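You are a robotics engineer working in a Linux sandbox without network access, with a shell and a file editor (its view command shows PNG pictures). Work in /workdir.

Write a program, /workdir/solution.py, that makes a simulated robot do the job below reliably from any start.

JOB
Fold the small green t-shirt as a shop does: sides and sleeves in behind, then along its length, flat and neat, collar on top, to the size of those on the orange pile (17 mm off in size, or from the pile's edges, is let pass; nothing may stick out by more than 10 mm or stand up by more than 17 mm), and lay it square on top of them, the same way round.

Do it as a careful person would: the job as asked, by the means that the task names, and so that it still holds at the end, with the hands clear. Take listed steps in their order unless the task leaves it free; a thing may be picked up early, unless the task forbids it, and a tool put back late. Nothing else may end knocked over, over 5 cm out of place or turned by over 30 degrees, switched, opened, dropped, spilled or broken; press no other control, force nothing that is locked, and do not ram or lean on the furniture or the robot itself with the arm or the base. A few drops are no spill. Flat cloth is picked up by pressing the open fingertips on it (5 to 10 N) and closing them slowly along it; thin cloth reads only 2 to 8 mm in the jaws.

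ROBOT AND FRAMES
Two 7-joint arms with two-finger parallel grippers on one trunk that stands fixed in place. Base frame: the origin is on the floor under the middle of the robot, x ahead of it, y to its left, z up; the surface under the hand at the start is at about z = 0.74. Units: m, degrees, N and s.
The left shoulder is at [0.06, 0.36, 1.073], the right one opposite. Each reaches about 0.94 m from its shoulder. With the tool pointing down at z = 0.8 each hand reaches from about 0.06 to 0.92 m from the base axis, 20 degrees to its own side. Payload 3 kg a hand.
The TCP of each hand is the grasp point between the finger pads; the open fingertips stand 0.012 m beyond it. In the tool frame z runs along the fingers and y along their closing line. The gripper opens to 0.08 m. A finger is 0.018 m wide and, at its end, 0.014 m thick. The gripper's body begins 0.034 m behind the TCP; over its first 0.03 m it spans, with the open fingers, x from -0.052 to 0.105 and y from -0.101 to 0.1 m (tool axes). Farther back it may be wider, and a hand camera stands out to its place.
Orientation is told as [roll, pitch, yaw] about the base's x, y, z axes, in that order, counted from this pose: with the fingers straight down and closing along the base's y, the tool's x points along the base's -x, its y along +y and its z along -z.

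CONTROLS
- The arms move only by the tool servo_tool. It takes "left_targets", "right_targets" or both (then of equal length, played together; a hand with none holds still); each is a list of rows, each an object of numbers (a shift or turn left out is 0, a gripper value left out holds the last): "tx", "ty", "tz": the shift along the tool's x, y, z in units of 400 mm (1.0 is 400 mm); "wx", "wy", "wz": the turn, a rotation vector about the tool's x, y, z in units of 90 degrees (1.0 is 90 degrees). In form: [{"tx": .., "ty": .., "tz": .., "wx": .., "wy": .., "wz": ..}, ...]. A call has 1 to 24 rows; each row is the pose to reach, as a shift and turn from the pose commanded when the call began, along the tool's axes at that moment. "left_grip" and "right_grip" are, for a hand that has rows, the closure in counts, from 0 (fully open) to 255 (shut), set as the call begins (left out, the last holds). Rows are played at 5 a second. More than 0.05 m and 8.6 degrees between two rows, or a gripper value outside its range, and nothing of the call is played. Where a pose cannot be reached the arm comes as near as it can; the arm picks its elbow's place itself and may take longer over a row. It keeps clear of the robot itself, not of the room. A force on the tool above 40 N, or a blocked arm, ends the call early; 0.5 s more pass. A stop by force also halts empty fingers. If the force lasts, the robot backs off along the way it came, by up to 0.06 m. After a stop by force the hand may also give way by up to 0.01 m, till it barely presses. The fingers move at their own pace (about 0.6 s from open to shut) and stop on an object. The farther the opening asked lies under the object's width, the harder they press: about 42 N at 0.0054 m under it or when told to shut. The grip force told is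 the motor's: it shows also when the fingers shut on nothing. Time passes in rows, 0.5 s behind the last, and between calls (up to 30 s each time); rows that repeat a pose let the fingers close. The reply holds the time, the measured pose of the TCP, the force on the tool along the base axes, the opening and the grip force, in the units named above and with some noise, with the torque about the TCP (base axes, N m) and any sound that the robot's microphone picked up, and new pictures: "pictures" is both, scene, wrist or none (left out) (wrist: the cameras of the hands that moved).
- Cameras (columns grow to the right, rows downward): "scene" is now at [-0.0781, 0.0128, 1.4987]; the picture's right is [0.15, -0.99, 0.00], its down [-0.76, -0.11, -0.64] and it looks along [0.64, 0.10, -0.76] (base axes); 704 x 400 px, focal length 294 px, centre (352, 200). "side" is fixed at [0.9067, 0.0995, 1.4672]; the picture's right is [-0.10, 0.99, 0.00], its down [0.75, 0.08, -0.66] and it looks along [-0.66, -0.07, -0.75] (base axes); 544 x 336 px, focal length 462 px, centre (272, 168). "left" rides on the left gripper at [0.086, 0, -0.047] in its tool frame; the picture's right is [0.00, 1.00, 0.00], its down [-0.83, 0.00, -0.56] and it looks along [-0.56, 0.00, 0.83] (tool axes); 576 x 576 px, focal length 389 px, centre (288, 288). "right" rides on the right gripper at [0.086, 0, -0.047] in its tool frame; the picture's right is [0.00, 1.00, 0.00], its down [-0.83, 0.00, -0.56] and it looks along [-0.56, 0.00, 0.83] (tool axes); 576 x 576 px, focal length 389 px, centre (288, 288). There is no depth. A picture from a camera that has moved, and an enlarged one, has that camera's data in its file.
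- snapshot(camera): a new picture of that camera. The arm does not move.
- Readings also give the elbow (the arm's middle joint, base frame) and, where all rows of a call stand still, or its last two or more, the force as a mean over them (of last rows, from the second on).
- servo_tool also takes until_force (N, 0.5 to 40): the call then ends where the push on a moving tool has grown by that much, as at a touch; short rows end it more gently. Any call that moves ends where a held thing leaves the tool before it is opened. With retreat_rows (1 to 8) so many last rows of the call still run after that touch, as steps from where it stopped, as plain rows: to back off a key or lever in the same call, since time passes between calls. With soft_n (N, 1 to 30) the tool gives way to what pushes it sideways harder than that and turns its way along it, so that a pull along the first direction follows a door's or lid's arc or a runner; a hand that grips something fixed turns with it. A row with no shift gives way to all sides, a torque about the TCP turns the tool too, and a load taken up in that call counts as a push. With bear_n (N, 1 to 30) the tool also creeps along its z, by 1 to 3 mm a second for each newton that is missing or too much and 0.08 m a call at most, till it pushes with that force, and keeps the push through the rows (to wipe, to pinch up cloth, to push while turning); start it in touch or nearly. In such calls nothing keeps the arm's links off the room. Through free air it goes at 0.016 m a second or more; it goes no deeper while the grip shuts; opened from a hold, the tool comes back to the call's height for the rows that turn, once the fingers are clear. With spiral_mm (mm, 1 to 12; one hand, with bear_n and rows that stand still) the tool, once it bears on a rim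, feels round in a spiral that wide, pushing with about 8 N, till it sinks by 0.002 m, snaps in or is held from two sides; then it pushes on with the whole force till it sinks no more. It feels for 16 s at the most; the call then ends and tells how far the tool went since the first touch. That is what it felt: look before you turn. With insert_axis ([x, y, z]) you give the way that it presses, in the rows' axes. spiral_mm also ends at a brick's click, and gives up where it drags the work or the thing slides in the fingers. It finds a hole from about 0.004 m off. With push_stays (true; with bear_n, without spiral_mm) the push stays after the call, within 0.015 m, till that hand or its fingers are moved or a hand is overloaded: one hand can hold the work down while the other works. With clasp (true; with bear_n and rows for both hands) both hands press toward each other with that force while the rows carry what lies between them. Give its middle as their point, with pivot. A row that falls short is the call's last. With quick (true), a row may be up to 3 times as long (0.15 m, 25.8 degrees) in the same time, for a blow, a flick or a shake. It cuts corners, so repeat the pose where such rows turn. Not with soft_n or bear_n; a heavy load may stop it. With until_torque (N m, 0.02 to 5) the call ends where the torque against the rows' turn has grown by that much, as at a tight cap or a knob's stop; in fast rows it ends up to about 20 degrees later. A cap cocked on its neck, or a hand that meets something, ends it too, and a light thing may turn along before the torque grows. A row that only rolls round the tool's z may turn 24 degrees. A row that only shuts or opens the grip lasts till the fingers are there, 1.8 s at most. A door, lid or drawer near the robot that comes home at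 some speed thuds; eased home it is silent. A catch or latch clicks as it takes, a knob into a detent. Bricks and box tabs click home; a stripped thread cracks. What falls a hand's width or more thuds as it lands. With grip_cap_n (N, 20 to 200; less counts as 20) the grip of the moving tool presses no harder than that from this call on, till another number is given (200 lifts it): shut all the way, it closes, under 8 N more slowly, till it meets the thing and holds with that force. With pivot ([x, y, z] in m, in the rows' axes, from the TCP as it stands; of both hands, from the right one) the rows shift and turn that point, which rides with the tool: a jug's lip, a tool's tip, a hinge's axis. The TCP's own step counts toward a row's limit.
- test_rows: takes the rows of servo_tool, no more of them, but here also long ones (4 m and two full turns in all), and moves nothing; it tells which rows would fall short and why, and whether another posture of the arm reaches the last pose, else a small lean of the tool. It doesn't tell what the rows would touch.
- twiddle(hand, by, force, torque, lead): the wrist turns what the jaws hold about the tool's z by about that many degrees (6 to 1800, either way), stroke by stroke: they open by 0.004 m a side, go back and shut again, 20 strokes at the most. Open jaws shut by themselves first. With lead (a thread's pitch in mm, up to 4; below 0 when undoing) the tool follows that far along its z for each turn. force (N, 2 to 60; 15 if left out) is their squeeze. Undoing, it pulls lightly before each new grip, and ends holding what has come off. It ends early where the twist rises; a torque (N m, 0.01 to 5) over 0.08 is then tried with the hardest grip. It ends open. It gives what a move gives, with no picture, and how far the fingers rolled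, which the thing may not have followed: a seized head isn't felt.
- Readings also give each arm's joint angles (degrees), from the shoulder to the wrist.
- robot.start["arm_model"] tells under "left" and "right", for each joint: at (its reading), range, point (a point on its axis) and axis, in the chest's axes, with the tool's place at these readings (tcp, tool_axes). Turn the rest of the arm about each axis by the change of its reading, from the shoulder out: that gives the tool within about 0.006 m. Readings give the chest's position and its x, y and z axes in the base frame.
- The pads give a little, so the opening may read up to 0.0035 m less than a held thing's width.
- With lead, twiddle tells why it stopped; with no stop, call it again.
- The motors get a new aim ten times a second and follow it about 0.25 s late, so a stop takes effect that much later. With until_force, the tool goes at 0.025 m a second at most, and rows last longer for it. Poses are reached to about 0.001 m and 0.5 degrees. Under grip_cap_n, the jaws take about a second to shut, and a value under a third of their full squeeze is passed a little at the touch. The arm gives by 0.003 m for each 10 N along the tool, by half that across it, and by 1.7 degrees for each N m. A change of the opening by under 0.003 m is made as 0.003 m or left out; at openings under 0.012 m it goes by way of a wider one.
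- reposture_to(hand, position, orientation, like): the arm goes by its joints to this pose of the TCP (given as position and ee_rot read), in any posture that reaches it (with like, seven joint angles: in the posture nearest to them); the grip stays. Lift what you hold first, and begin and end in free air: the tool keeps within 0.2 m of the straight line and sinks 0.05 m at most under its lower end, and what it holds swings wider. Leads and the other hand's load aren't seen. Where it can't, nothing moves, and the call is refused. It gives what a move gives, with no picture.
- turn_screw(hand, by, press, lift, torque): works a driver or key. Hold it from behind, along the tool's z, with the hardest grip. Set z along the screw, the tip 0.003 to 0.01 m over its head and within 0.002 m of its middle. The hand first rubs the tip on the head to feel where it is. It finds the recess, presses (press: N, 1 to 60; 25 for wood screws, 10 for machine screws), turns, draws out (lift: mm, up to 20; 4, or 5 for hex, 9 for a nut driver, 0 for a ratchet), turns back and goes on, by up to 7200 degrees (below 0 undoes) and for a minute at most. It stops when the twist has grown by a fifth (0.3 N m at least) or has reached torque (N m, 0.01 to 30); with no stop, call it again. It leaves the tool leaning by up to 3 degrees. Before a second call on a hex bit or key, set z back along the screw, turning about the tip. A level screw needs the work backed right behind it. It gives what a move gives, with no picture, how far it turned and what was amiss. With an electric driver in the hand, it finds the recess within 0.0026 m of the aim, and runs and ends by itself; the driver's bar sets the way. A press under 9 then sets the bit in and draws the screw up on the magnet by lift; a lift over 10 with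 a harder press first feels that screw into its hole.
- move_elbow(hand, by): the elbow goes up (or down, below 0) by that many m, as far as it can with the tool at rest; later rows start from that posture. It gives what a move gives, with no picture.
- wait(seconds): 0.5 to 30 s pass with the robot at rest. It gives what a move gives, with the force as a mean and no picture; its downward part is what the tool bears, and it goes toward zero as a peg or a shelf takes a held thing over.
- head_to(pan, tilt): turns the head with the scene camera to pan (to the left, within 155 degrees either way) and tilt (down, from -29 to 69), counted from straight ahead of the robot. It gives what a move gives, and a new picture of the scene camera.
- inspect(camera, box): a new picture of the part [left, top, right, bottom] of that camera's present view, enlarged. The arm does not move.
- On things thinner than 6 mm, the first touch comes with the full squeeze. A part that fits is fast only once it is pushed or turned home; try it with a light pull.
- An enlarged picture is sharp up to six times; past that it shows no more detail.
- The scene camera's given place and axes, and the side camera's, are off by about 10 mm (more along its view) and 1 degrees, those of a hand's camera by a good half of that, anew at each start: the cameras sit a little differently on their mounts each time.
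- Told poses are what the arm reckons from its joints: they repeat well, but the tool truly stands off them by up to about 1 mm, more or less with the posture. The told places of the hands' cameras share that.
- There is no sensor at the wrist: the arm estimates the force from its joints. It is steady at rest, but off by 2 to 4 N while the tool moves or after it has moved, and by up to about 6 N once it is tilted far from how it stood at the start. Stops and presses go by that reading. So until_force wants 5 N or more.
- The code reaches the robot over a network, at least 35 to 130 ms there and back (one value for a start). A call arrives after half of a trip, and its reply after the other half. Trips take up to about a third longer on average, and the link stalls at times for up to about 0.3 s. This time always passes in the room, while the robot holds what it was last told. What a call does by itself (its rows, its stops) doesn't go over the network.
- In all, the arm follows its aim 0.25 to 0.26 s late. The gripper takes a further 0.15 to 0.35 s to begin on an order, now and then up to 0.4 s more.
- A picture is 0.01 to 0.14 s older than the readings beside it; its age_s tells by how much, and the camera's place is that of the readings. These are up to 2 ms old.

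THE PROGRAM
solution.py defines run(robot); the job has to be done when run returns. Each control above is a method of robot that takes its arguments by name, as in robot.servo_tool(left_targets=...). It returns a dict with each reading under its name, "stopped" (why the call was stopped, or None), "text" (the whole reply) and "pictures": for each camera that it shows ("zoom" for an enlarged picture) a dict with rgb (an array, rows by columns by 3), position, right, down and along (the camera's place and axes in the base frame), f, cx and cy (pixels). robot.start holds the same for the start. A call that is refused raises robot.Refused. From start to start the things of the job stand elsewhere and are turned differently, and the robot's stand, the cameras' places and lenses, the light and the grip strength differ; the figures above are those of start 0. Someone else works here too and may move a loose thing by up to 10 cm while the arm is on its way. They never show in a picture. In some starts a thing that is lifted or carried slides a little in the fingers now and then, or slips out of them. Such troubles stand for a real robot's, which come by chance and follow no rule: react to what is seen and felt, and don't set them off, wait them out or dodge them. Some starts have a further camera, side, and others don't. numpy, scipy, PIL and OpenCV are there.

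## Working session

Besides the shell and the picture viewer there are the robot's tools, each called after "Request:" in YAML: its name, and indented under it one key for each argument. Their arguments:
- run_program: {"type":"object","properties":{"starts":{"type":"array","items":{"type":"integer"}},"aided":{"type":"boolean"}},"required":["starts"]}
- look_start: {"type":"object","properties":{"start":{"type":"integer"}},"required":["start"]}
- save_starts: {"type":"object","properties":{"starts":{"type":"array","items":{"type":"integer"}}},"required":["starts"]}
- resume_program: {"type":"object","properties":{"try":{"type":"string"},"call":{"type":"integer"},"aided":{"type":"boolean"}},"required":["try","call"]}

Start 0 reads:
time: 0.0
left_position: [0.4928, 0.2834, 1.0329]
left_ee_rot: [0.0, 0.0, 0.1]
left_ft_force: [0.0, 0.0, 0.0]
left_ft_torque: [0.0, 0.0, 0.0]
left_grip_width: 0.08
left_grasp_force: 0.1
left_joint angles: [3.8, -16.0, 6.1, 142.0, 2.1, 54.0, 8.5]
left_elbow: [0.0509, 0.3521, 1.3989]
right_position: [0.5288, -0.1594, 1.0604]
right_ee_rot: [0.1, 0.1, 0.0]
right_ft_force: [0.0, 0.0, 0.0]
right_ft_torque: [0.0, 0.0, 0.0]
right_grip_width: 0.08
right_grasp_force: 0.0
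right_joint angles: [17.7, -5.8, 5.3, 126.9, 0.7, 58.9, 22.7]
right_elbow: [0.105, -0.3369, 1.396]
chest position: [-0.0001, -0.0, 1.0731]
chest axes: [[1.0, 0.0004, 0.0], [-0.0004, 1.0, 0.0], [0.0, 0.0, 1.0]]
head pan, tilt: [8.5, 49.9]
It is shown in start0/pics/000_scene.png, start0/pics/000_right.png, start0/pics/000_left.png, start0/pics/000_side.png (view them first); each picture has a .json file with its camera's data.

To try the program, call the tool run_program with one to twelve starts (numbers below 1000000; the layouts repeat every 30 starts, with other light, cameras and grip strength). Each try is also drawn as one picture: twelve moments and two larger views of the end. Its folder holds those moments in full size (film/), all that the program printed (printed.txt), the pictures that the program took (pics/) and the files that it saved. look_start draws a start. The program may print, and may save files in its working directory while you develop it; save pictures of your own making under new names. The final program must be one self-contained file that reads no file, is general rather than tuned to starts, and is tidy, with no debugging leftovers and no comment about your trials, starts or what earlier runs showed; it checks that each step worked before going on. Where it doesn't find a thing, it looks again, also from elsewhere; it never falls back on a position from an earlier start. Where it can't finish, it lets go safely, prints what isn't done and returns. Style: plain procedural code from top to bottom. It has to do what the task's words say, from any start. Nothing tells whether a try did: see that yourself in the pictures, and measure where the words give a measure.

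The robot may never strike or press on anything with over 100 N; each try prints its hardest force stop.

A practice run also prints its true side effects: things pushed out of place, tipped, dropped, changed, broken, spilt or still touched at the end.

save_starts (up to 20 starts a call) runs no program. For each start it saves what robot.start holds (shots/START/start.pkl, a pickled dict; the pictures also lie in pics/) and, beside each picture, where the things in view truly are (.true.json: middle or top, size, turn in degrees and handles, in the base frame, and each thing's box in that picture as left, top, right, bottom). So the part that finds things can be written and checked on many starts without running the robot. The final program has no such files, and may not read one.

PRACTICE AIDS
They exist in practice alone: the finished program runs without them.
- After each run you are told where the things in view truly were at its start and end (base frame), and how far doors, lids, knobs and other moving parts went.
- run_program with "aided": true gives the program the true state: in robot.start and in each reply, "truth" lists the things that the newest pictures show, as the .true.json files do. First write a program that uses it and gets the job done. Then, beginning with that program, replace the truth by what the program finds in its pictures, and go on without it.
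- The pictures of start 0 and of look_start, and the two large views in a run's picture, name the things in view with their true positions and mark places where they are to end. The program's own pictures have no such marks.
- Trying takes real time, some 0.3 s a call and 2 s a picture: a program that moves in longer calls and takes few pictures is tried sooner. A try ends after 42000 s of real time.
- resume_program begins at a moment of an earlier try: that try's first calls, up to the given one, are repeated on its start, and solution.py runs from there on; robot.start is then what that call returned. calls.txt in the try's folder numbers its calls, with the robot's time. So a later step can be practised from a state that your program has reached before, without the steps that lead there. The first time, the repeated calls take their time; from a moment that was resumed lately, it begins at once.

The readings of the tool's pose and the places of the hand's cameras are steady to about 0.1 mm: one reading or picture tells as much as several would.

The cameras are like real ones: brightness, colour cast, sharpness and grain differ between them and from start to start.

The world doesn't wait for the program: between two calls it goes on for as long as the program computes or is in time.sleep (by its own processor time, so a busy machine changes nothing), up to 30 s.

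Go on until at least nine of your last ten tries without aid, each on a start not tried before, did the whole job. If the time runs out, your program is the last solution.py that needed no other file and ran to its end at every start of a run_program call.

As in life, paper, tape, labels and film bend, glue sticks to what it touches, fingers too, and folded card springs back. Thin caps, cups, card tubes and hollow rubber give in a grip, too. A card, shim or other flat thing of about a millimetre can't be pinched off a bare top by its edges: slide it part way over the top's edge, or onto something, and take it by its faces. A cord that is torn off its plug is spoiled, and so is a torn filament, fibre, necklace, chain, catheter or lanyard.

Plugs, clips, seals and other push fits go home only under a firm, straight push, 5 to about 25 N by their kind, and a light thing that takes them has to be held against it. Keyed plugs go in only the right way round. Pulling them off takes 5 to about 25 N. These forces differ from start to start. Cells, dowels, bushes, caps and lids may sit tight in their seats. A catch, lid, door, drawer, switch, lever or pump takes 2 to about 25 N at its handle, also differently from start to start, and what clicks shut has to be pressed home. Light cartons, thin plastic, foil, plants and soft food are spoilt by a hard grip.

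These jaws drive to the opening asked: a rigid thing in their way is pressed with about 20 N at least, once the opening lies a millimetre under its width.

```bash
cd /workdir; ls -laR . | head -50; cat start0/pics/*.json; nproc; free -g; python3 -V
```

```text
.:
total 16
drwxr-xr-x  4 agent agent 4096 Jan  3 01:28 .
drwxr-xr-x 22 root  root  4096 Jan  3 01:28 ..
drwxr-xr-x  2 agent agent 4096 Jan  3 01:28 pics
drwxr-xr-x  3 agent agent 4096 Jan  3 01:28 start0

./pics:
total 8
drwxr-xr-x 2 agent agent 4096 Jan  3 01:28 .
drwxr-xr-x 4 agent agent 4096 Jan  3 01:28 ..

./start0:
total 12
drwxr-xr-x 3 agent agent 4096 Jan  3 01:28 .
drwxr-xr-x 4 agent agent 4096 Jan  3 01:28 ..
drwxr-xr-x 2 agent agent 4096 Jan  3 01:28 pics

./start0/pics:
total 1352
drwxr-xr-x 2 agent agent   4096 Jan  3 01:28 .
drwxr-xr-x 3 agent agent   4096 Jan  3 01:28 ..
-rw-r--r-- 1 agent agent    196 Jan  1  1970 000_left.json
-rw-r--r-- 1 agent agent 346051 Jan  1  1970 000_left.png
-rw-r--r-- 1 agent agent    197 Jan  1  1970 000_right.json
-rw-r--r-- 1 agent agent 381305 Jan  1  1970 000_right.png
-rw-r--r-- 1 agent agent    198 Jan  1  1970 000_scene.json
-rw-r--r-- 1 agent agent 382567 Jan  1  1970 000_scene.png
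-rw-r--r-- 1 agent agent    197 Jan  1  1970 000_side.json
-rw-r--r-- 1 agent agent 241660 Jan  1  1970 000_side.png
{"position": [0.4066, 0.2833, 1.0807], "right": [0.0008, 1.0, 0.0001], "down": [0.8275, -0.0007, 0.5614], "along": [0.5614, -0.0004, -0.8275], "f": 389.2, "cx": 288.0, "cy": 288.0, "age_s": 0.048}{"position": [0.4448, -0.1596, 1.1091], "right": [0.0024, 1.0, 0.0008], "down": [0.8284, -0.0024, 0.5601], "along": [0.5601, -0.0006, -0.8284], "f": 389.2, "cx": 288.0, "cy": 288.0, "age_s": 0.026}{"position": [-0.0781, 0.0128, 1.4987], "right": [0.1481, -0.989, 0.0], "down": [-0.7564, -0.1133, -0.6442], "along": [0.6371, 0.0954, -0.7648], "f": 293.6, "cx": 352.0, "cy": 200.0, "age_s": 0.023}{"position": [0.9067, 0.0995, 1.4672], "right": [-0.1017, 0.9948, 0.0], "down": [0.7481, 0.0765, -0.6591], "along": [-0.6557, -0.0671, -0.752], "f": 461.6, "cx": 272.0, "cy": 168.0, "age_s": 0.047}2
               total        used        free      shared  buff/cache   available
Mem:               3           0           3           0           0           3
Swap:              0           0           0
Python 3.13.15
```

View /workdir/start0/pics/000_scene.png

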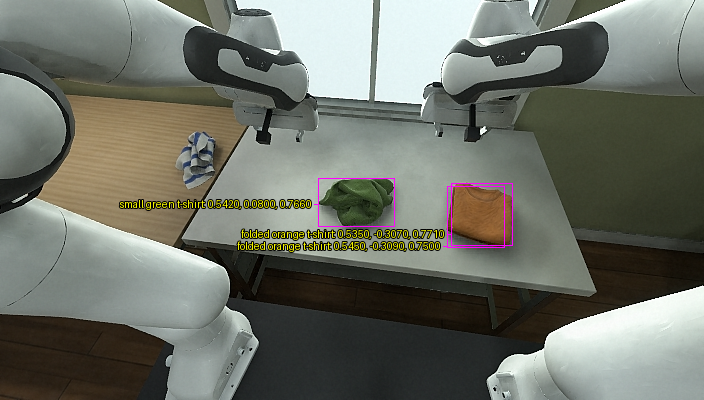

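View /workdir/start0/pics/000_right.png

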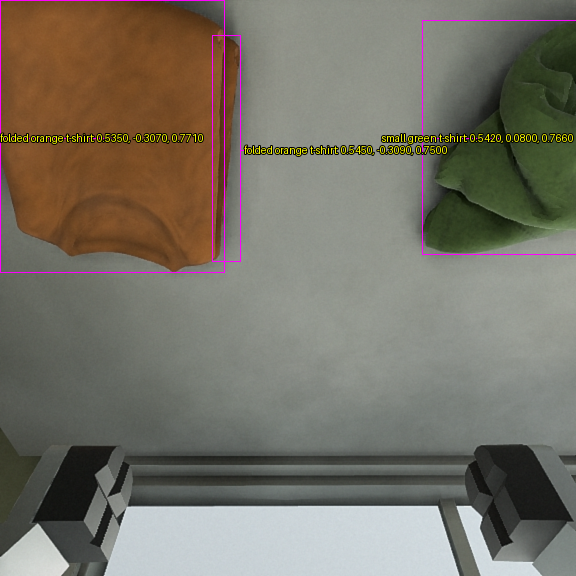

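View /workdir/start0/pics/000_left.png

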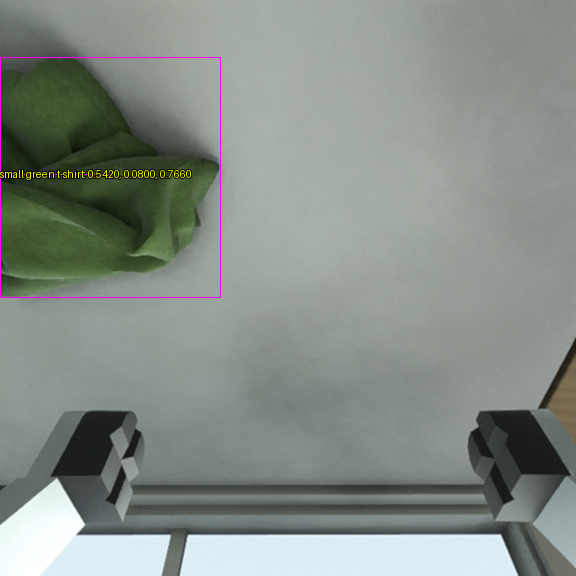

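View /workdir/start0/pics/000_side.png

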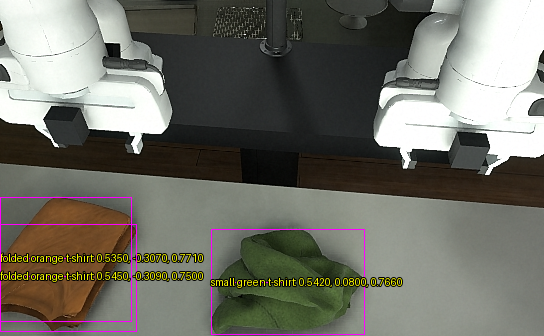

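Request:
save_starts:
  starts: [0,1,2,3,4,5,6,7,8,9,10,11,12,13,14]

```text
shots/0: start.pkl, pics/000_scene.true.json, pics/000_right.true.json, pics/000_left.true.json, pics/000_side.true.json
shots/1: start.pkl, pics/000_scene.true.json, pics/000_right.true.json, pics/000_left.true.json, pics/000_side.true.json
shots/2: start.pkl, pics/000_scene.true.json, pics/000_right.true.json, pics/000_left.true.json, pics/000_side.true.json
shots/3: start.pkl, pics/000_scene.true.json, pics/000_right.true.json, pics/000_left.true.json, pics/000_side.true.json
shots/4: start.pkl, pics/000_scene.true.json, pics/000_right.true.json, pics/000_left.true.json, pics/000_side.true.json
shots/5: start.pkl, pics/000_scene.true.json, pics/000_right.true.json, pics/000_left.true.json, pics/000_side.true.json
shots/6: start.pkl, pics/000_scene.true.json, pics/000_right.true.json, pics/000_left.true.json, pics/000_side.true.json
shots/7: start.pkl, pics/000_scene.true.json, pics/000_right.true.json, pics/000_left.true.json, pics/000_side.true.json
shots/8: start.pkl, pics/000_scene.true.json, pics/000_right.true.json, pics/000_left.true.json, pics/000_side.true.json
shots/9: start.pkl, pics/000_scene.true.json, pics/000_right.true.json, pics/000_left.true.json, pics/000_side.true.json
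shots/10: start.pkl, pics/000_scene.true.json, pics/000_right.true.json, pics/000_left.true.json, pics/000_side.true.json
shots/11: start.pkl, pics/000_scene.true.json, pics/000_right.true.json, pics/000_left.true.json, pics/000_side.true.json
shots/12: start.pkl, pics/000_scene.true.json, pics/000_right.true.json, pics/000_left.true.json, pics/000_side.true.json
shots/13: start.pkl, pics/000_scene.true.json, pics/000_right.true.json, pics/000_left.true.json, pics/000_side.true.json
shots/14: start.pkl, pics/000_scene.true.json, pics/000_right.true.json, pics/000_left.true.json, pics/000_side.true.json
```

Request:
save_starts:
  starts: [15,16,17,18,19,20,21,22,23,24,25,26,27,28,29]

```text
shots/15: start.pkl, pics/000_scene.true.json, pics/000_right.true.json, pics/000_left.true.json, pics/000_side.true.json
shots/16: start.pkl, pics/000_scene.true.json, pics/000_right.true.json, pics/000_left.true.json, pics/000_side.true.json
shots/17: start.pkl, pics/000_scene.true.json, pics/000_right.true.json, pics/000_left.true.json, pics/000_side.true.json
shots/18: start.pkl, pics/000_scene.true.json, pics/000_right.true.json, pics/000_left.true.json, pics/000_side.true.json
shots/19: start.pkl, pics/000_scene.true.json, pics/000_right.true.json, pics/000_left.true.json, pics/000_side.true.json
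shots/20: start.pkl, pics/000_scene.true.json, pics/000_right.true.json, pics/000_left.true.json, pics/000_side.true.json
shots/21: start.pkl, pics/000_scene.true.json, pics/000_right.true.json, pics/000_left.true.json, pics/000_side.true.json
shots/22: start.pkl, pics/000_scene.true.json, pics/000_right.true.json, pics/000_left.true.json, pics/000_side.true.json
shots/23: start.pkl, pics/000_scene.true.json, pics/000_right.true.json, pics/000_left.true.json, pics/000_side.true.json
shots/24: start.pkl, pics/000_scene.true.json, pics/000_right.true.json, pics/000_left.true.json, pics/000_side.true.json
shots/25: start.pkl, pics/000_scene.true.json, pics/000_right.true.json, pics/000_left.true.json, pics/000_side.true.json
shots/26: start.pkl, pics/000_scene.true.json, pics/000_right.true.json, pics/000_left.true.json, pics/000_side.true.json
shots/27: start.pkl, pics/000_scene.true.json, pics/000_right.true.json, pics/000_left.true.json, pics/000_side.true.json
shots/28: start.pkl, pics/000_scene.true.json, pics/000_right.true.json, pics/000_left.true.json, pics/000_side.true.json
shots/29: start.pkl, pics/000_scene.true.json, pics/000_right.true.json, pics/000_left.true.json, pics/000_side.true.json
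```

```bash
cd /workdir; cat shots/0/pics/000_scene.true.json; echo; cat shots/1/pics/000_scene.true.json; python3 -c "
import pickle
d=pickle.load(open('shots/0/start.pkl','rb'))
for k,v in d.items():
    if k=='pictures': print({c:list(p.keys()) for c,p in v.items()})
    else: print(k,':',v)
"; pip list 2>/dev/null; which gcc g++ cc clang
```

```text
{"time_s": 0.0, "things": [{"name": "small green t-shirt", "centre": [0.542, 0.08, 0.766], "corners": [[0.433, 0.123, 0.745], [0.474, 0.005, 0.771], [0.635, -0.018, 0.747], [0.583, 0.187, 0.748]], "top_z": 0.813, "own_corners": [[0.559, 0.072, 0.741], [0.529, 0.132, 0.741], [0.51, 0.169, 0.745], [0.603, 0.002, 0.741]], "lies_open": 0.24, "neck": [0.549, 0.194, 0.741], "box": [318, 178, 394, 226]}, {"name": "folded orange t-shirt", "centre": [0.535, -0.307, 0.771], "size": [0.189, 0.229, 0.021], "yaw": -101.0, "tilt": 0, "foot_top_z": [0.761, 0.782], "box": [451, 183, 512, 245]}, {"name": "folded orange t-shirt", "centre": [0.545, -0.309, 0.75], "size": [0.189, 0.229, 0.021], "yaw": -103.0, "tilt": 0, "foot_top_z": [0.738, 0.762], "box": [447, 186, 504, 247]}]}
{"time_s": 0.0, "things": [{"name": "small green t-shirt", "centre": [0.579, -0.043, 0.766], "corners": [[0.476, 0.013, 0.745], [0.503, -0.108, 0.771], [0.659, -0.151, 0.747], [0.633, 0.058, 0.748]], "top_z": 0.813, "own_corners": [[0.595, -0.053, 0.741], [0.573, 0.01, 0.741], [0.558, 0.05, 0.745], [0.63, -0.127, 0.741]], "lies_open": 0.24, "neck": [0.6, 0.07, 0.741], "box": [341, 173, 416, 219]}, {"name": "folded orange t-shirt", "centre": [0.634, -0.336, 0.771], "size": [0.189, 0.229, 0.021], "yaw": -93.0, "tilt": 0, "foot_top_z": [0.761, 0.782], "box": [441, 160, 502, 209]}, {"name": "folded orange t-shirt", "centre": [0.644, -0.336, 0.75], "size": [0.189, 0.229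, 0.021], "yaw": -96.0, "tilt": 0, "foot_top_z": [0.738, 0.762], "box": [439, 163, 496, 212]}]}stopped : None
text : time: 0.0
left_position: [0.4928, 0.2834, 1.0329]
left_ee_rot: [0.0, 0.0, 0.1]
left_ft_force: [0.0, 0.0, 0.0]
left_ft_torque: [0.0, 0.0, 0.0]
left_grip_width: 0.08
left_grasp_force: 0.1
left_joint angles: [3.8, -16.0, 6.1, 142.0, 2.1, 54.0, 8.5]
left_elbow: [0.0509, 0.3521, 1.3989]
right_position: [0.5288, -0.1594, 1.0604]
right_ee_rot: [0.1, 0.1, 0.0]
right_ft_force: [0.0, 0.0, 0.0]
right_ft_torque: [0.0, 0.0, 0.0]
right_grip_width: 0.08
right_grasp_force: 0.0
right_joint angles: [17.7, -5.8, 5.3, 126.9, 0.7, 58.9, 22.7]
right_elbow: [0.105, -0.3369, 1.396]
chest position: [-0.0001, -0.0, 1.0731]
chest axes: [[1.0, 0.0004, 0.0], [-0.0004, 1.0, 0.0], [0.0, 0.0, 1.0]]
head pan, tilt: [8.5, 49.9]
time : 0.0
left_position : [0.4928, 0.2834, 1.0329]
left_ee_rot : [0.0, 0.0, 0.1]
left_ft_force : [0.0, 0.0, 0.0]
left_ft_torque : [0.0, 0.0, 0.0]
left_grip_width : 0.08
left_grasp_force : 0.1
left_joint angles : [3.8, -16.0, 6.1, 142.0, 2.1, 54.0, 8.5]
left_elbow : [0.0509, 0.3521, 1.3989]
right_position : [0.5288, -0.1594, 1.0604]
right_ee_rot : [0.1, 0.1, 0.0]
right_ft_force : [0.0, 0.0, 0.0]
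right_ft_torque : [0.0, 0.0, 0.0]
right_grip_width : 0.08
right_grasp_force : 0.0
right_joint angles : [17.7, -5.8, 5.3, 126.9, 0.7, 58.9, 22.7]
right_elbow : [0.105, -0.3369, 1.396]
chest position : [-0.0001, -0.0, 1.0731]
chest axes : [[1.0, 0.0004, 0.0], [-0.0004, 1.0, 0.0], [0.0, 0.0, 1.0]]
head pan, tilt : [8.5, 49.9]
{'scene': ['position', 'right', 'down', 'along', 'f', 'cx', 'cy', 'age_s', 'rgb'], 'right': ['position', 'right', 'down', 'along', 'f', 'cx', 'cy', 'age_s', 'rgb'], 'left': ['position', 'right', 'down', 'along', 'f', 'cx', 'cy', 'age_s', 'rgb'], 'side': ['position', 'right', 'down', 'along', 'f', 'cx', 'cy', 'age_s', 'rgb']}
arm_model : {'left': {'at': [3.82, -15.98, 6.09, 141.97, 2.07, 53.95, 8.48], 'range': [[-164.0, 164.0], [-99.0, 99.0], [-164.0, 164.0], [6.0, 174.0], [-164.0, 164.0], [-33.0, 179.0], [-209.0, 119.0]], 'point': [[0.06, 0.36, 0.0], [0.06, 0.36, 0.0], [-0.0268, 0.3658, 0.3038], [0.0513, 0.3518, 0.3264], [0.4059, 0.2961, 0.167], [0.4059, 0.2961, 0.167], [0.4929, 0.2832, 0.06]], 'axis': [[0.0, 0.0, -1.0], [0.0666, 0.9978, 0.0], [0.2748, -0.0183, -0.9613], [0.1679, 0.9854, 0.0292], [-0.7997, 0.1188, 0.5886], [0.147, 0.9891, 0.0001], [0.0001, -0.0001, 1.0]], 'slides': [False, False, False, False, False, False, False], 'tcp': [0.4929, 0.2832, -0.04], 'tool_axes': [[-1.0, -0.0005, 0.0001], [-0.0005, 1.0, 0.0001], [-0.0001, 0.0001, -1.0]]}, 'right': {'at': [17.66, -5.76, 5.34, 126.93, 0.73, 58.86, 22.66], 'range': [[-164.0, 164.0], [-99.0, 99.0], [-164.0, 164.0], [6.0, 174.0], [-164.0, 164.0], [-33.0, 179.0], [-209.0, 119.0]], 'point': [[0.06, -0.36, 0.0], [0.06, -0.36, 0.0], [0.0298, -0.3696, 0.3144], [0.1053, -0.3375, 0.3226], [0.4476, -0.1938, 0.1944], [0.4476, -0.1938, 0.1944], [0.5287, -0.1599, 0.0873]], 'axis': [[0.0, 0.0, 1.0], [-0.3033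, 0.9529, 0.0], [-0.0956, -0.0304, 0.995], [-0.3902, 0.9207, -0.0093], [0.7895, 0.3293, -0.5179], [-0.3841, 0.9233, 0.0015], [-0.0015, 0.001, -1.0]], 'slides': [False, False, False, False, False, False, False], 'tcp': [0.5285, -0.1598, -0.0127], 'tool_axes': [[-1.0, 0.0012, 0.0015], [0.0012, 1.0, 0.001], [-0.0015, 0.001, -1.0]]}}which: no gcc in (/usr/local/sbin:/usr/local/bin:/usr/sbin:/usr/bin:/sbin:/bin)
which: no g++ in (/usr/local/sbin:/usr/local/bin:/usr/sbin:/usr/bin:/sbin:/bin)
which: no cc in (/usr/local/sbin:/usr/local/bin:/usr/sbin:/usr/bin:/sbin:/bin)
which: no clang in (/usr/local/sbin:/usr/local/bin:/usr/sbin:/usr/bin:/sbin:/bin)
```

```bash
cd /workdir; mkdir -p tools view; cat > tools/mont.py <<'E'
import sys,cv2,numpy as np
def mont(ims,cols,w=None,labels=None):
    out=[]
    for i,im in enumerate(ims):
        if isinstance(im,str): im=cv2.imread(im)
        if w: im=cv2.resize(im,(w,int(im.shape[0]*w/im.shape[1])),interpolation=cv2.INTER_AREA)
        im=im.copy()
        if labels: cv2.putText(im,str(labels[i]),(3,14),0,0.5,(0,0,0),3);cv2.putText(im,str(labels[i]),(3,14),0,0.5,(0,255,255),1)
        out.append(im)
    H=max(i.shape[0] for i in out);W=max(i.shape[1] for i in out)
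    rows=(len(out)+cols-1)//cols
    M=np.zeros((rows*H,cols*W,3),np.uint8)
    for i,im in enumerate(out):
        r,c=divmod(i,cols);M[r*H:r*H+im.shape[0],c*W:c*W+im.shape[1]]=im
    return M
if __name__=='__main__':
    o,cols,w=sys.argv[1],int(sys.argv[2]),int(sys.argv[3]);fs=sys.argv[4:]
    cv2.imwrite(o,mont(fs,cols,w,[f.split('/')[-1][:-4] for f in fs]))
E
python3 -c "
import sys;sys.path.insert(0,'tools')
from mont import *
import json,pickle
cv2.imwrite('view/a.png',mont([f'shots/{i}/pics/000_scene.png' for i in range(15)],3,600,list(range(15))))
cv2.imwrite('view/b.png',mont([f'shots/{i}/pics/000_scene.png' for i in range(15,30)],3,600,list(range(15,30))))
for i in range(30):
    t=json.load(open(f'shots/{i}/pics/000_scene.true.json'))['things']
    d=pickle.load(open(f'shots/{i}/start.pkl','rb'))
    print(i,list(d['pictures']),d['chest position'],[(x['name'][:12],x['centre'],x.get('lies_open'),x.get('size'),x.get('yaw')) for x in t])
"; python3 -c "
import pkgutil;print([m.name for m in pkgutil.iter_modules() if 'site-packages' in str(m.module_finder)])"
```

```text
0 ['scene', 'right', 'left', 'side'] [-0.0001, -0.0, 1.0731] [('small green ', [0.542, 0.08, 0.766], 0.24, None, None), ('folded orang', [0.535, -0.307, 0.771], None, [0.189, 0.229, 0.021], -101.0), ('folded orang', [0.545, -0.309, 0.75], None, [0.189, 0.229, 0.021], -103.0)]
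1 ['scene', 'right', 'left', 'side'] [0.0, 0.0001, 1.0731] [('small green ', [0.579, -0.043, 0.766], 0.24, None, None), ('folded orang', [0.634, -0.336, 0.771], None, [0.189, 0.229, 0.021], -93.0), ('folded orang', [0.644, -0.336, 0.75], None, [0.189, 0.229, 0.021], -96.0)]
2 ['scene', 'right', 'left', 'side'] [-0.0, -0.0002, 1.0729] [('small green ', [0.533, -0.029, 0.766], 0.24, None, None), ('folded orang', [0.602, -0.403, 0.771], None, [0.189, 0.229, 0.021], -122.0), ('folded orang', [0.61, -0.4, 0.75], None, [0.189, 0.229, 0.021], -125.0)]
3 ['scene', 'right', 'left', 'side'] [0.0, -0.0, 1.073] [('small green ', [0.55, -0.066, 0.766], 0.24, None, None), ('folded orang', [0.487, -0.376, 0.771], None, [0.189, 0.229, 0.021], -113.0), ('folded orang', [0.496, -0.372, 0.75], None, [0.189, 0.229, 0.021], -115.0)]
4 ['scene', 'right', 'left', 'side'] [-0.0001, -0.0, 1.073] [('small green ', [0.553, -0.028, 0.766], 0.24, None, None), ('folded orang', [0.646, -0.263, 0.771], None, [0.189, 0.229, 0.021], -72.0), ('folded orang', [0.655, -0.252, 0.75], None, [0.189, 0.229, 0.021], -75.0)]
5 ['scene', 'right', 'left', 'side'] [-0.0, 0.0001, 1.073] [('small green ', [0.644, 0.123, 0.766], 0.24, None, None), ('folded orang', [0.595, -0.357, 0.771], None, [0.189, 0.229, 0.021], -114.0), ('folded orang', [0.604, -0.352, 0.75], None, [0.189, 0.229, 0.021], -116.0)]
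6 ['scene', 'right', 'left', 'side'] [-0.0002, -0.0, 1.073] [('small green ', [0.697, -0.148, 0.766], 0.24, None, None), ('folded orang', [0.702, -0.459, 0.771], None, [0.189, 0.229, 0.021], -100.0), ('folded orang', [0.712, -0.461, 0.75], None, [0.189, 0.229, 0.021], -103.0)]
7 ['scene', 'right', 'left', 'side'] [0.0, -0.0, 1.073] [('small green ', [0.638, -0.091, 0.766], 0.24, None, None), ('folded orang', [0.599, -0.429, 0.771], None, [0.189, 0.229, 0.021], -77.0), ('folded orang', [0.609, -0.417, 0.75], None, [0.189, 0.229, 0.021], -80.0)]
8 ['scene', 'right', 'left', 'side'] [0.0, 0.0001, 1.0728] [('small green ', [0.706, -0.067, 0.766], 0.24, None, None), ('folded orang', [0.707, -0.413, 0.771], None, [0.189, 0.229, 0.021], -107.0), ('folded orang', [0.716, -0.412, 0.75], None, [0.189, 0.229, 0.021], -109.0)]
9 ['scene', 'right', 'left', 'side'] [0.0001, -0.0001, 1.0731] [('small green ', [0.701, -0.05, 0.766], 0.24, None, None), ('folded orang', [0.652, -0.337, 0.771], None, [0.189, 0.229, 0.021], -105.0), ('folded orang', [0.662, -0.337, 0.75], None, [0.189, 0.229, 0.021], -108.0)]
10 ['scene', 'right', 'left', 'side'] [-0.0001, 0.0, 1.0731] [('small green ', [0.714, -0.056, 0.766], 0.24, None, None), ('folded orang', [0.615, -0.415, 0.771], None, [0.189, 0.229, 0.021], -101.0), ('folded orang', [0.625, -0.416, 0.75], None, [0.189, 0.229, 0.021], -104.0)]
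11 ['scene', 'right', 'left', 'side'] [0.0, 0.0001, 1.073] [('small green ', [0.633, 0.043, 0.766], 0.24, None, None), ('folded orang', [0.622, -0.247, 0.771], None, [0.189, 0.229, 0.021], -94.0), ('folded orang', [0.632, -0.248, 0.75], None, [0.189, 0.229, 0.021], -96.0)]
12 ['scene', 'right', 'left', 'side'] [0.0, -0.0002, 1.0729] [('small green ', [0.511, 0.076, 0.766], 0.24, None, None), ('folded orang', [0.583, -0.32, 0.771], None, [0.189, 0.229, 0.021], -70.0), ('folded orang', [0.592, -0.311, 0.75], None, [0.189, 0.229, 0.021], -73.0)]
13 ['scene', 'right', 'left', 'side'] [0.0001, 0.0, 1.0731] [('small green ', [0.626, -0.091, 0.766], 0.24, None, None), ('folded orang', [0.614, -0.349, 0.771], None, [0.189, 0.229, 0.021], -71.0), ('folded orang', [0.622, -0.339, 0.75], None, [0.189, 0.229, 0.021], -73.0)]
14 ['scene', 'right', 'left', 'side'] [-0.0001, -0.0, 1.0732] [('small green ', [0.703, 0.077, 0.766], 0.24, None, None), ('folded orang', [0.8, -0.365, 0.771], None, [0.189, 0.229, 0.021], -104.0), ('folded orang', [0.81, -0.365, 0.75], None, [0.189, 0.229, 0.021], -107.0)]
15 ['scene', 'right', 'left', 'side'] [0.0, -0.0002, 1.0728] [('small green ', [0.657, 0.093, 0.766], 0.24, None, None), ('folded orang', [0.549, -0.254, 0.771], None, [0.189, 0.229, 0.021], -81.0), ('folded orang', [0.56, -0.242, 0.75], None, [0.189, 0.229, 0.021], -84.0)]
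16 ['scene', 'right', 'left', 'side'] [-0.0001, -0.0, 1.0729] [('small green ', [0.501, -0.029, 0.766], 0.24, None, None), ('folded orang', [0.49, -0.471, 0.771], None, [0.189, 0.229, 0.021], -108.0), ('folded orang', [0.499, -0.47, 0.75], None, [0.189, 0.229, 0.021], -111.0)]
17 ['scene', 'right', 'left', 'side'] [0.0002, -0.0001, 1.0731] [('small green ', [0.608, 0.034, 0.766], 0.24, None, None), ('folded orang', [0.614, -0.423, 0.771], None, [0.189, 0.229, 0.021], -69.0), ('folded orang', [0.623, -0.415, 0.75], None, [0.189, 0.229, 0.021], -71.0)]
18 ['scene', 'right', 'left', 'side'] [-0.0001, -0.0, 1.0728] [('small green ', [0.619, 0.004, 0.766], 0.24, None, None), ('folded orang', [0.565, -0.301, 0.771], None, [0.189, 0.229, 0.021], -118.0), ('folded orang', [0.574, -0.297, 0.75], None, [0.189, 0.229, 0.021], -120.0)]
19 ['scene', 'right', 'left', 'side'] [0.0, 0.0002, 1.0729] [('small green ', [0.704, -0.02, 0.766], 0.24, None, None), ('folded orang', [0.738, -0.346, 0.771], None, [0.189, 0.229, 0.021], -105.0), ('folded orang', [0.748, -0.346, 0.75], None, [0.189, 0.229, 0.021], -107.0)]
20 ['scene', 'right', 'left', 'side'] [-0.0001, -0.0001, 1.073] [('small green ', [0.62, -0.098, 0.766], 0.24, None, None), ('folded orang', [0.573, -0.389, 0.771], None, [0.189, 0.229, 0.021], -112.0), ('folded orang', [0.582, -0.385, 0.75], None, [0.189, 0.229, 0.021], -115.0)]
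21 ['scene', 'right', 'left', 'side'] [-0.0, -0.0001, 1.0728] [('small green ', [0.545, -0.045, 0.766], 0.24, None, None), ('folded orang', [0.653, -0.415, 0.771], None, [0.189, 0.229, 0.021], -89.0), ('folded orang', [0.663, -0.411, 0.75], None, [0.189, 0.229, 0.021], -91.0)]
22 ['scene', 'right', 'left', 'side'] [0.0001, 0.0001, 1.0731] [('small green ', [0.581, -0.039, 0.766], 0.24, None, None), ('folded orang', [0.513, -0.409, 0.771], None, [0.189, 0.229, 0.021], -114.0), ('folded orang', [0.522, -0.404, 0.75], None, [0.189, 0.229, 0.021], -117.0)]
23 ['scene', 'right', 'left', 'side'] [-0.0001, -0.0001, 1.073] [('small green ', [0.585, 0.115, 0.766], 0.24, None, None), ('folded orang', [0.521, -0.227, 0.771], None, [0.189, 0.229, 0.021], -68.0), ('folded orang', [0.529, -0.219, 0.75], None, [0.189, 0.229, 0.021], -71.0)]
24 ['scene', 'right', 'left', 'side'] [0.0, -0.0001, 1.0731] [('small green ', [0.69, -0.08, 0.766], 0.24, None, None), ('folded orang', [0.663, -0.304, 0.771], None, [0.189, 0.229, 0.021], -100.0), ('folded orang', [0.672, -0.306, 0.75], None, [0.189, 0.229, 0.021], -103.0)]
25 ['scene', 'right', 'left', 'side'] [0.0001, -0.0, 1.0731] [('small green ', [0.711, -0.141, 0.766], 0.24, None, None), ('folded orang', [0.704, -0.413, 0.771], None, [0.189, 0.229, 0.021], -86.0), ('folded orang', [0.717, -0.406, 0.75], None, [0.189, 0.229, 0.021], -88.0)]
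26 ['scene', 'right', 'left', 'side'] [-0.0001, 0.0001, 1.073] [('small green ', [0.702, -0.003, 0.766], 0.24, None, None), ('folded orang', [0.713, -0.23, 0.771], None, [0.189, 0.229, 0.021], -110.0), ('folded orang', [0.723, -0.227, 0.75], None, [0.189, 0.229, 0.021], -113.0)]
27 ['scene', 'right', 'left', 'side'] [0.0001, -0.0, 1.073] [('small green ', [0.579, 0.03, 0.766], 0.24, None, None), ('folded orang', [0.591, -0.334, 0.771], None, [0.189, 0.229, 0.021], -63.0), ('folded orang', [0.598, -0.329, 0.75], None, [0.189, 0.229, 0.021], -66.0)]
28 ['scene', 'right', 'left', 'side'] [0.0001, -0.0002, 1.073] [('small green ', [0.655, 0.026, 0.766], 0.24, None, None), ('folded orang', [0.644, -0.365, 0.771], None, [0.189, 0.229, 0.021], -90.0), ('folded orang', [0.654, -0.362, 0.75], None, [0.189, 0.229, 0.021], -93.0)]
29 ['scene', 'right', 'left', 'side'] [0.0001, -0.0, 1.0731] [('small green ', [0.679, 0.048, 0.766], 0.24, None, None), ('folded orang', [0.671, -0.29, 0.771], None, [0.189, 0.229, 0.021], -100.0), ('folded orang', [0.681, -0.292, 0.75], None, [0.189, 0.229, 0.021], -103.0)]
['OpenGL', 'PIL', 'absl', 'etils', 'fsspec', 'glfw', 'importlib_resources', 'mujoco', 'numpy', 'scipy', 'typing_extensions', 'zipp']
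```

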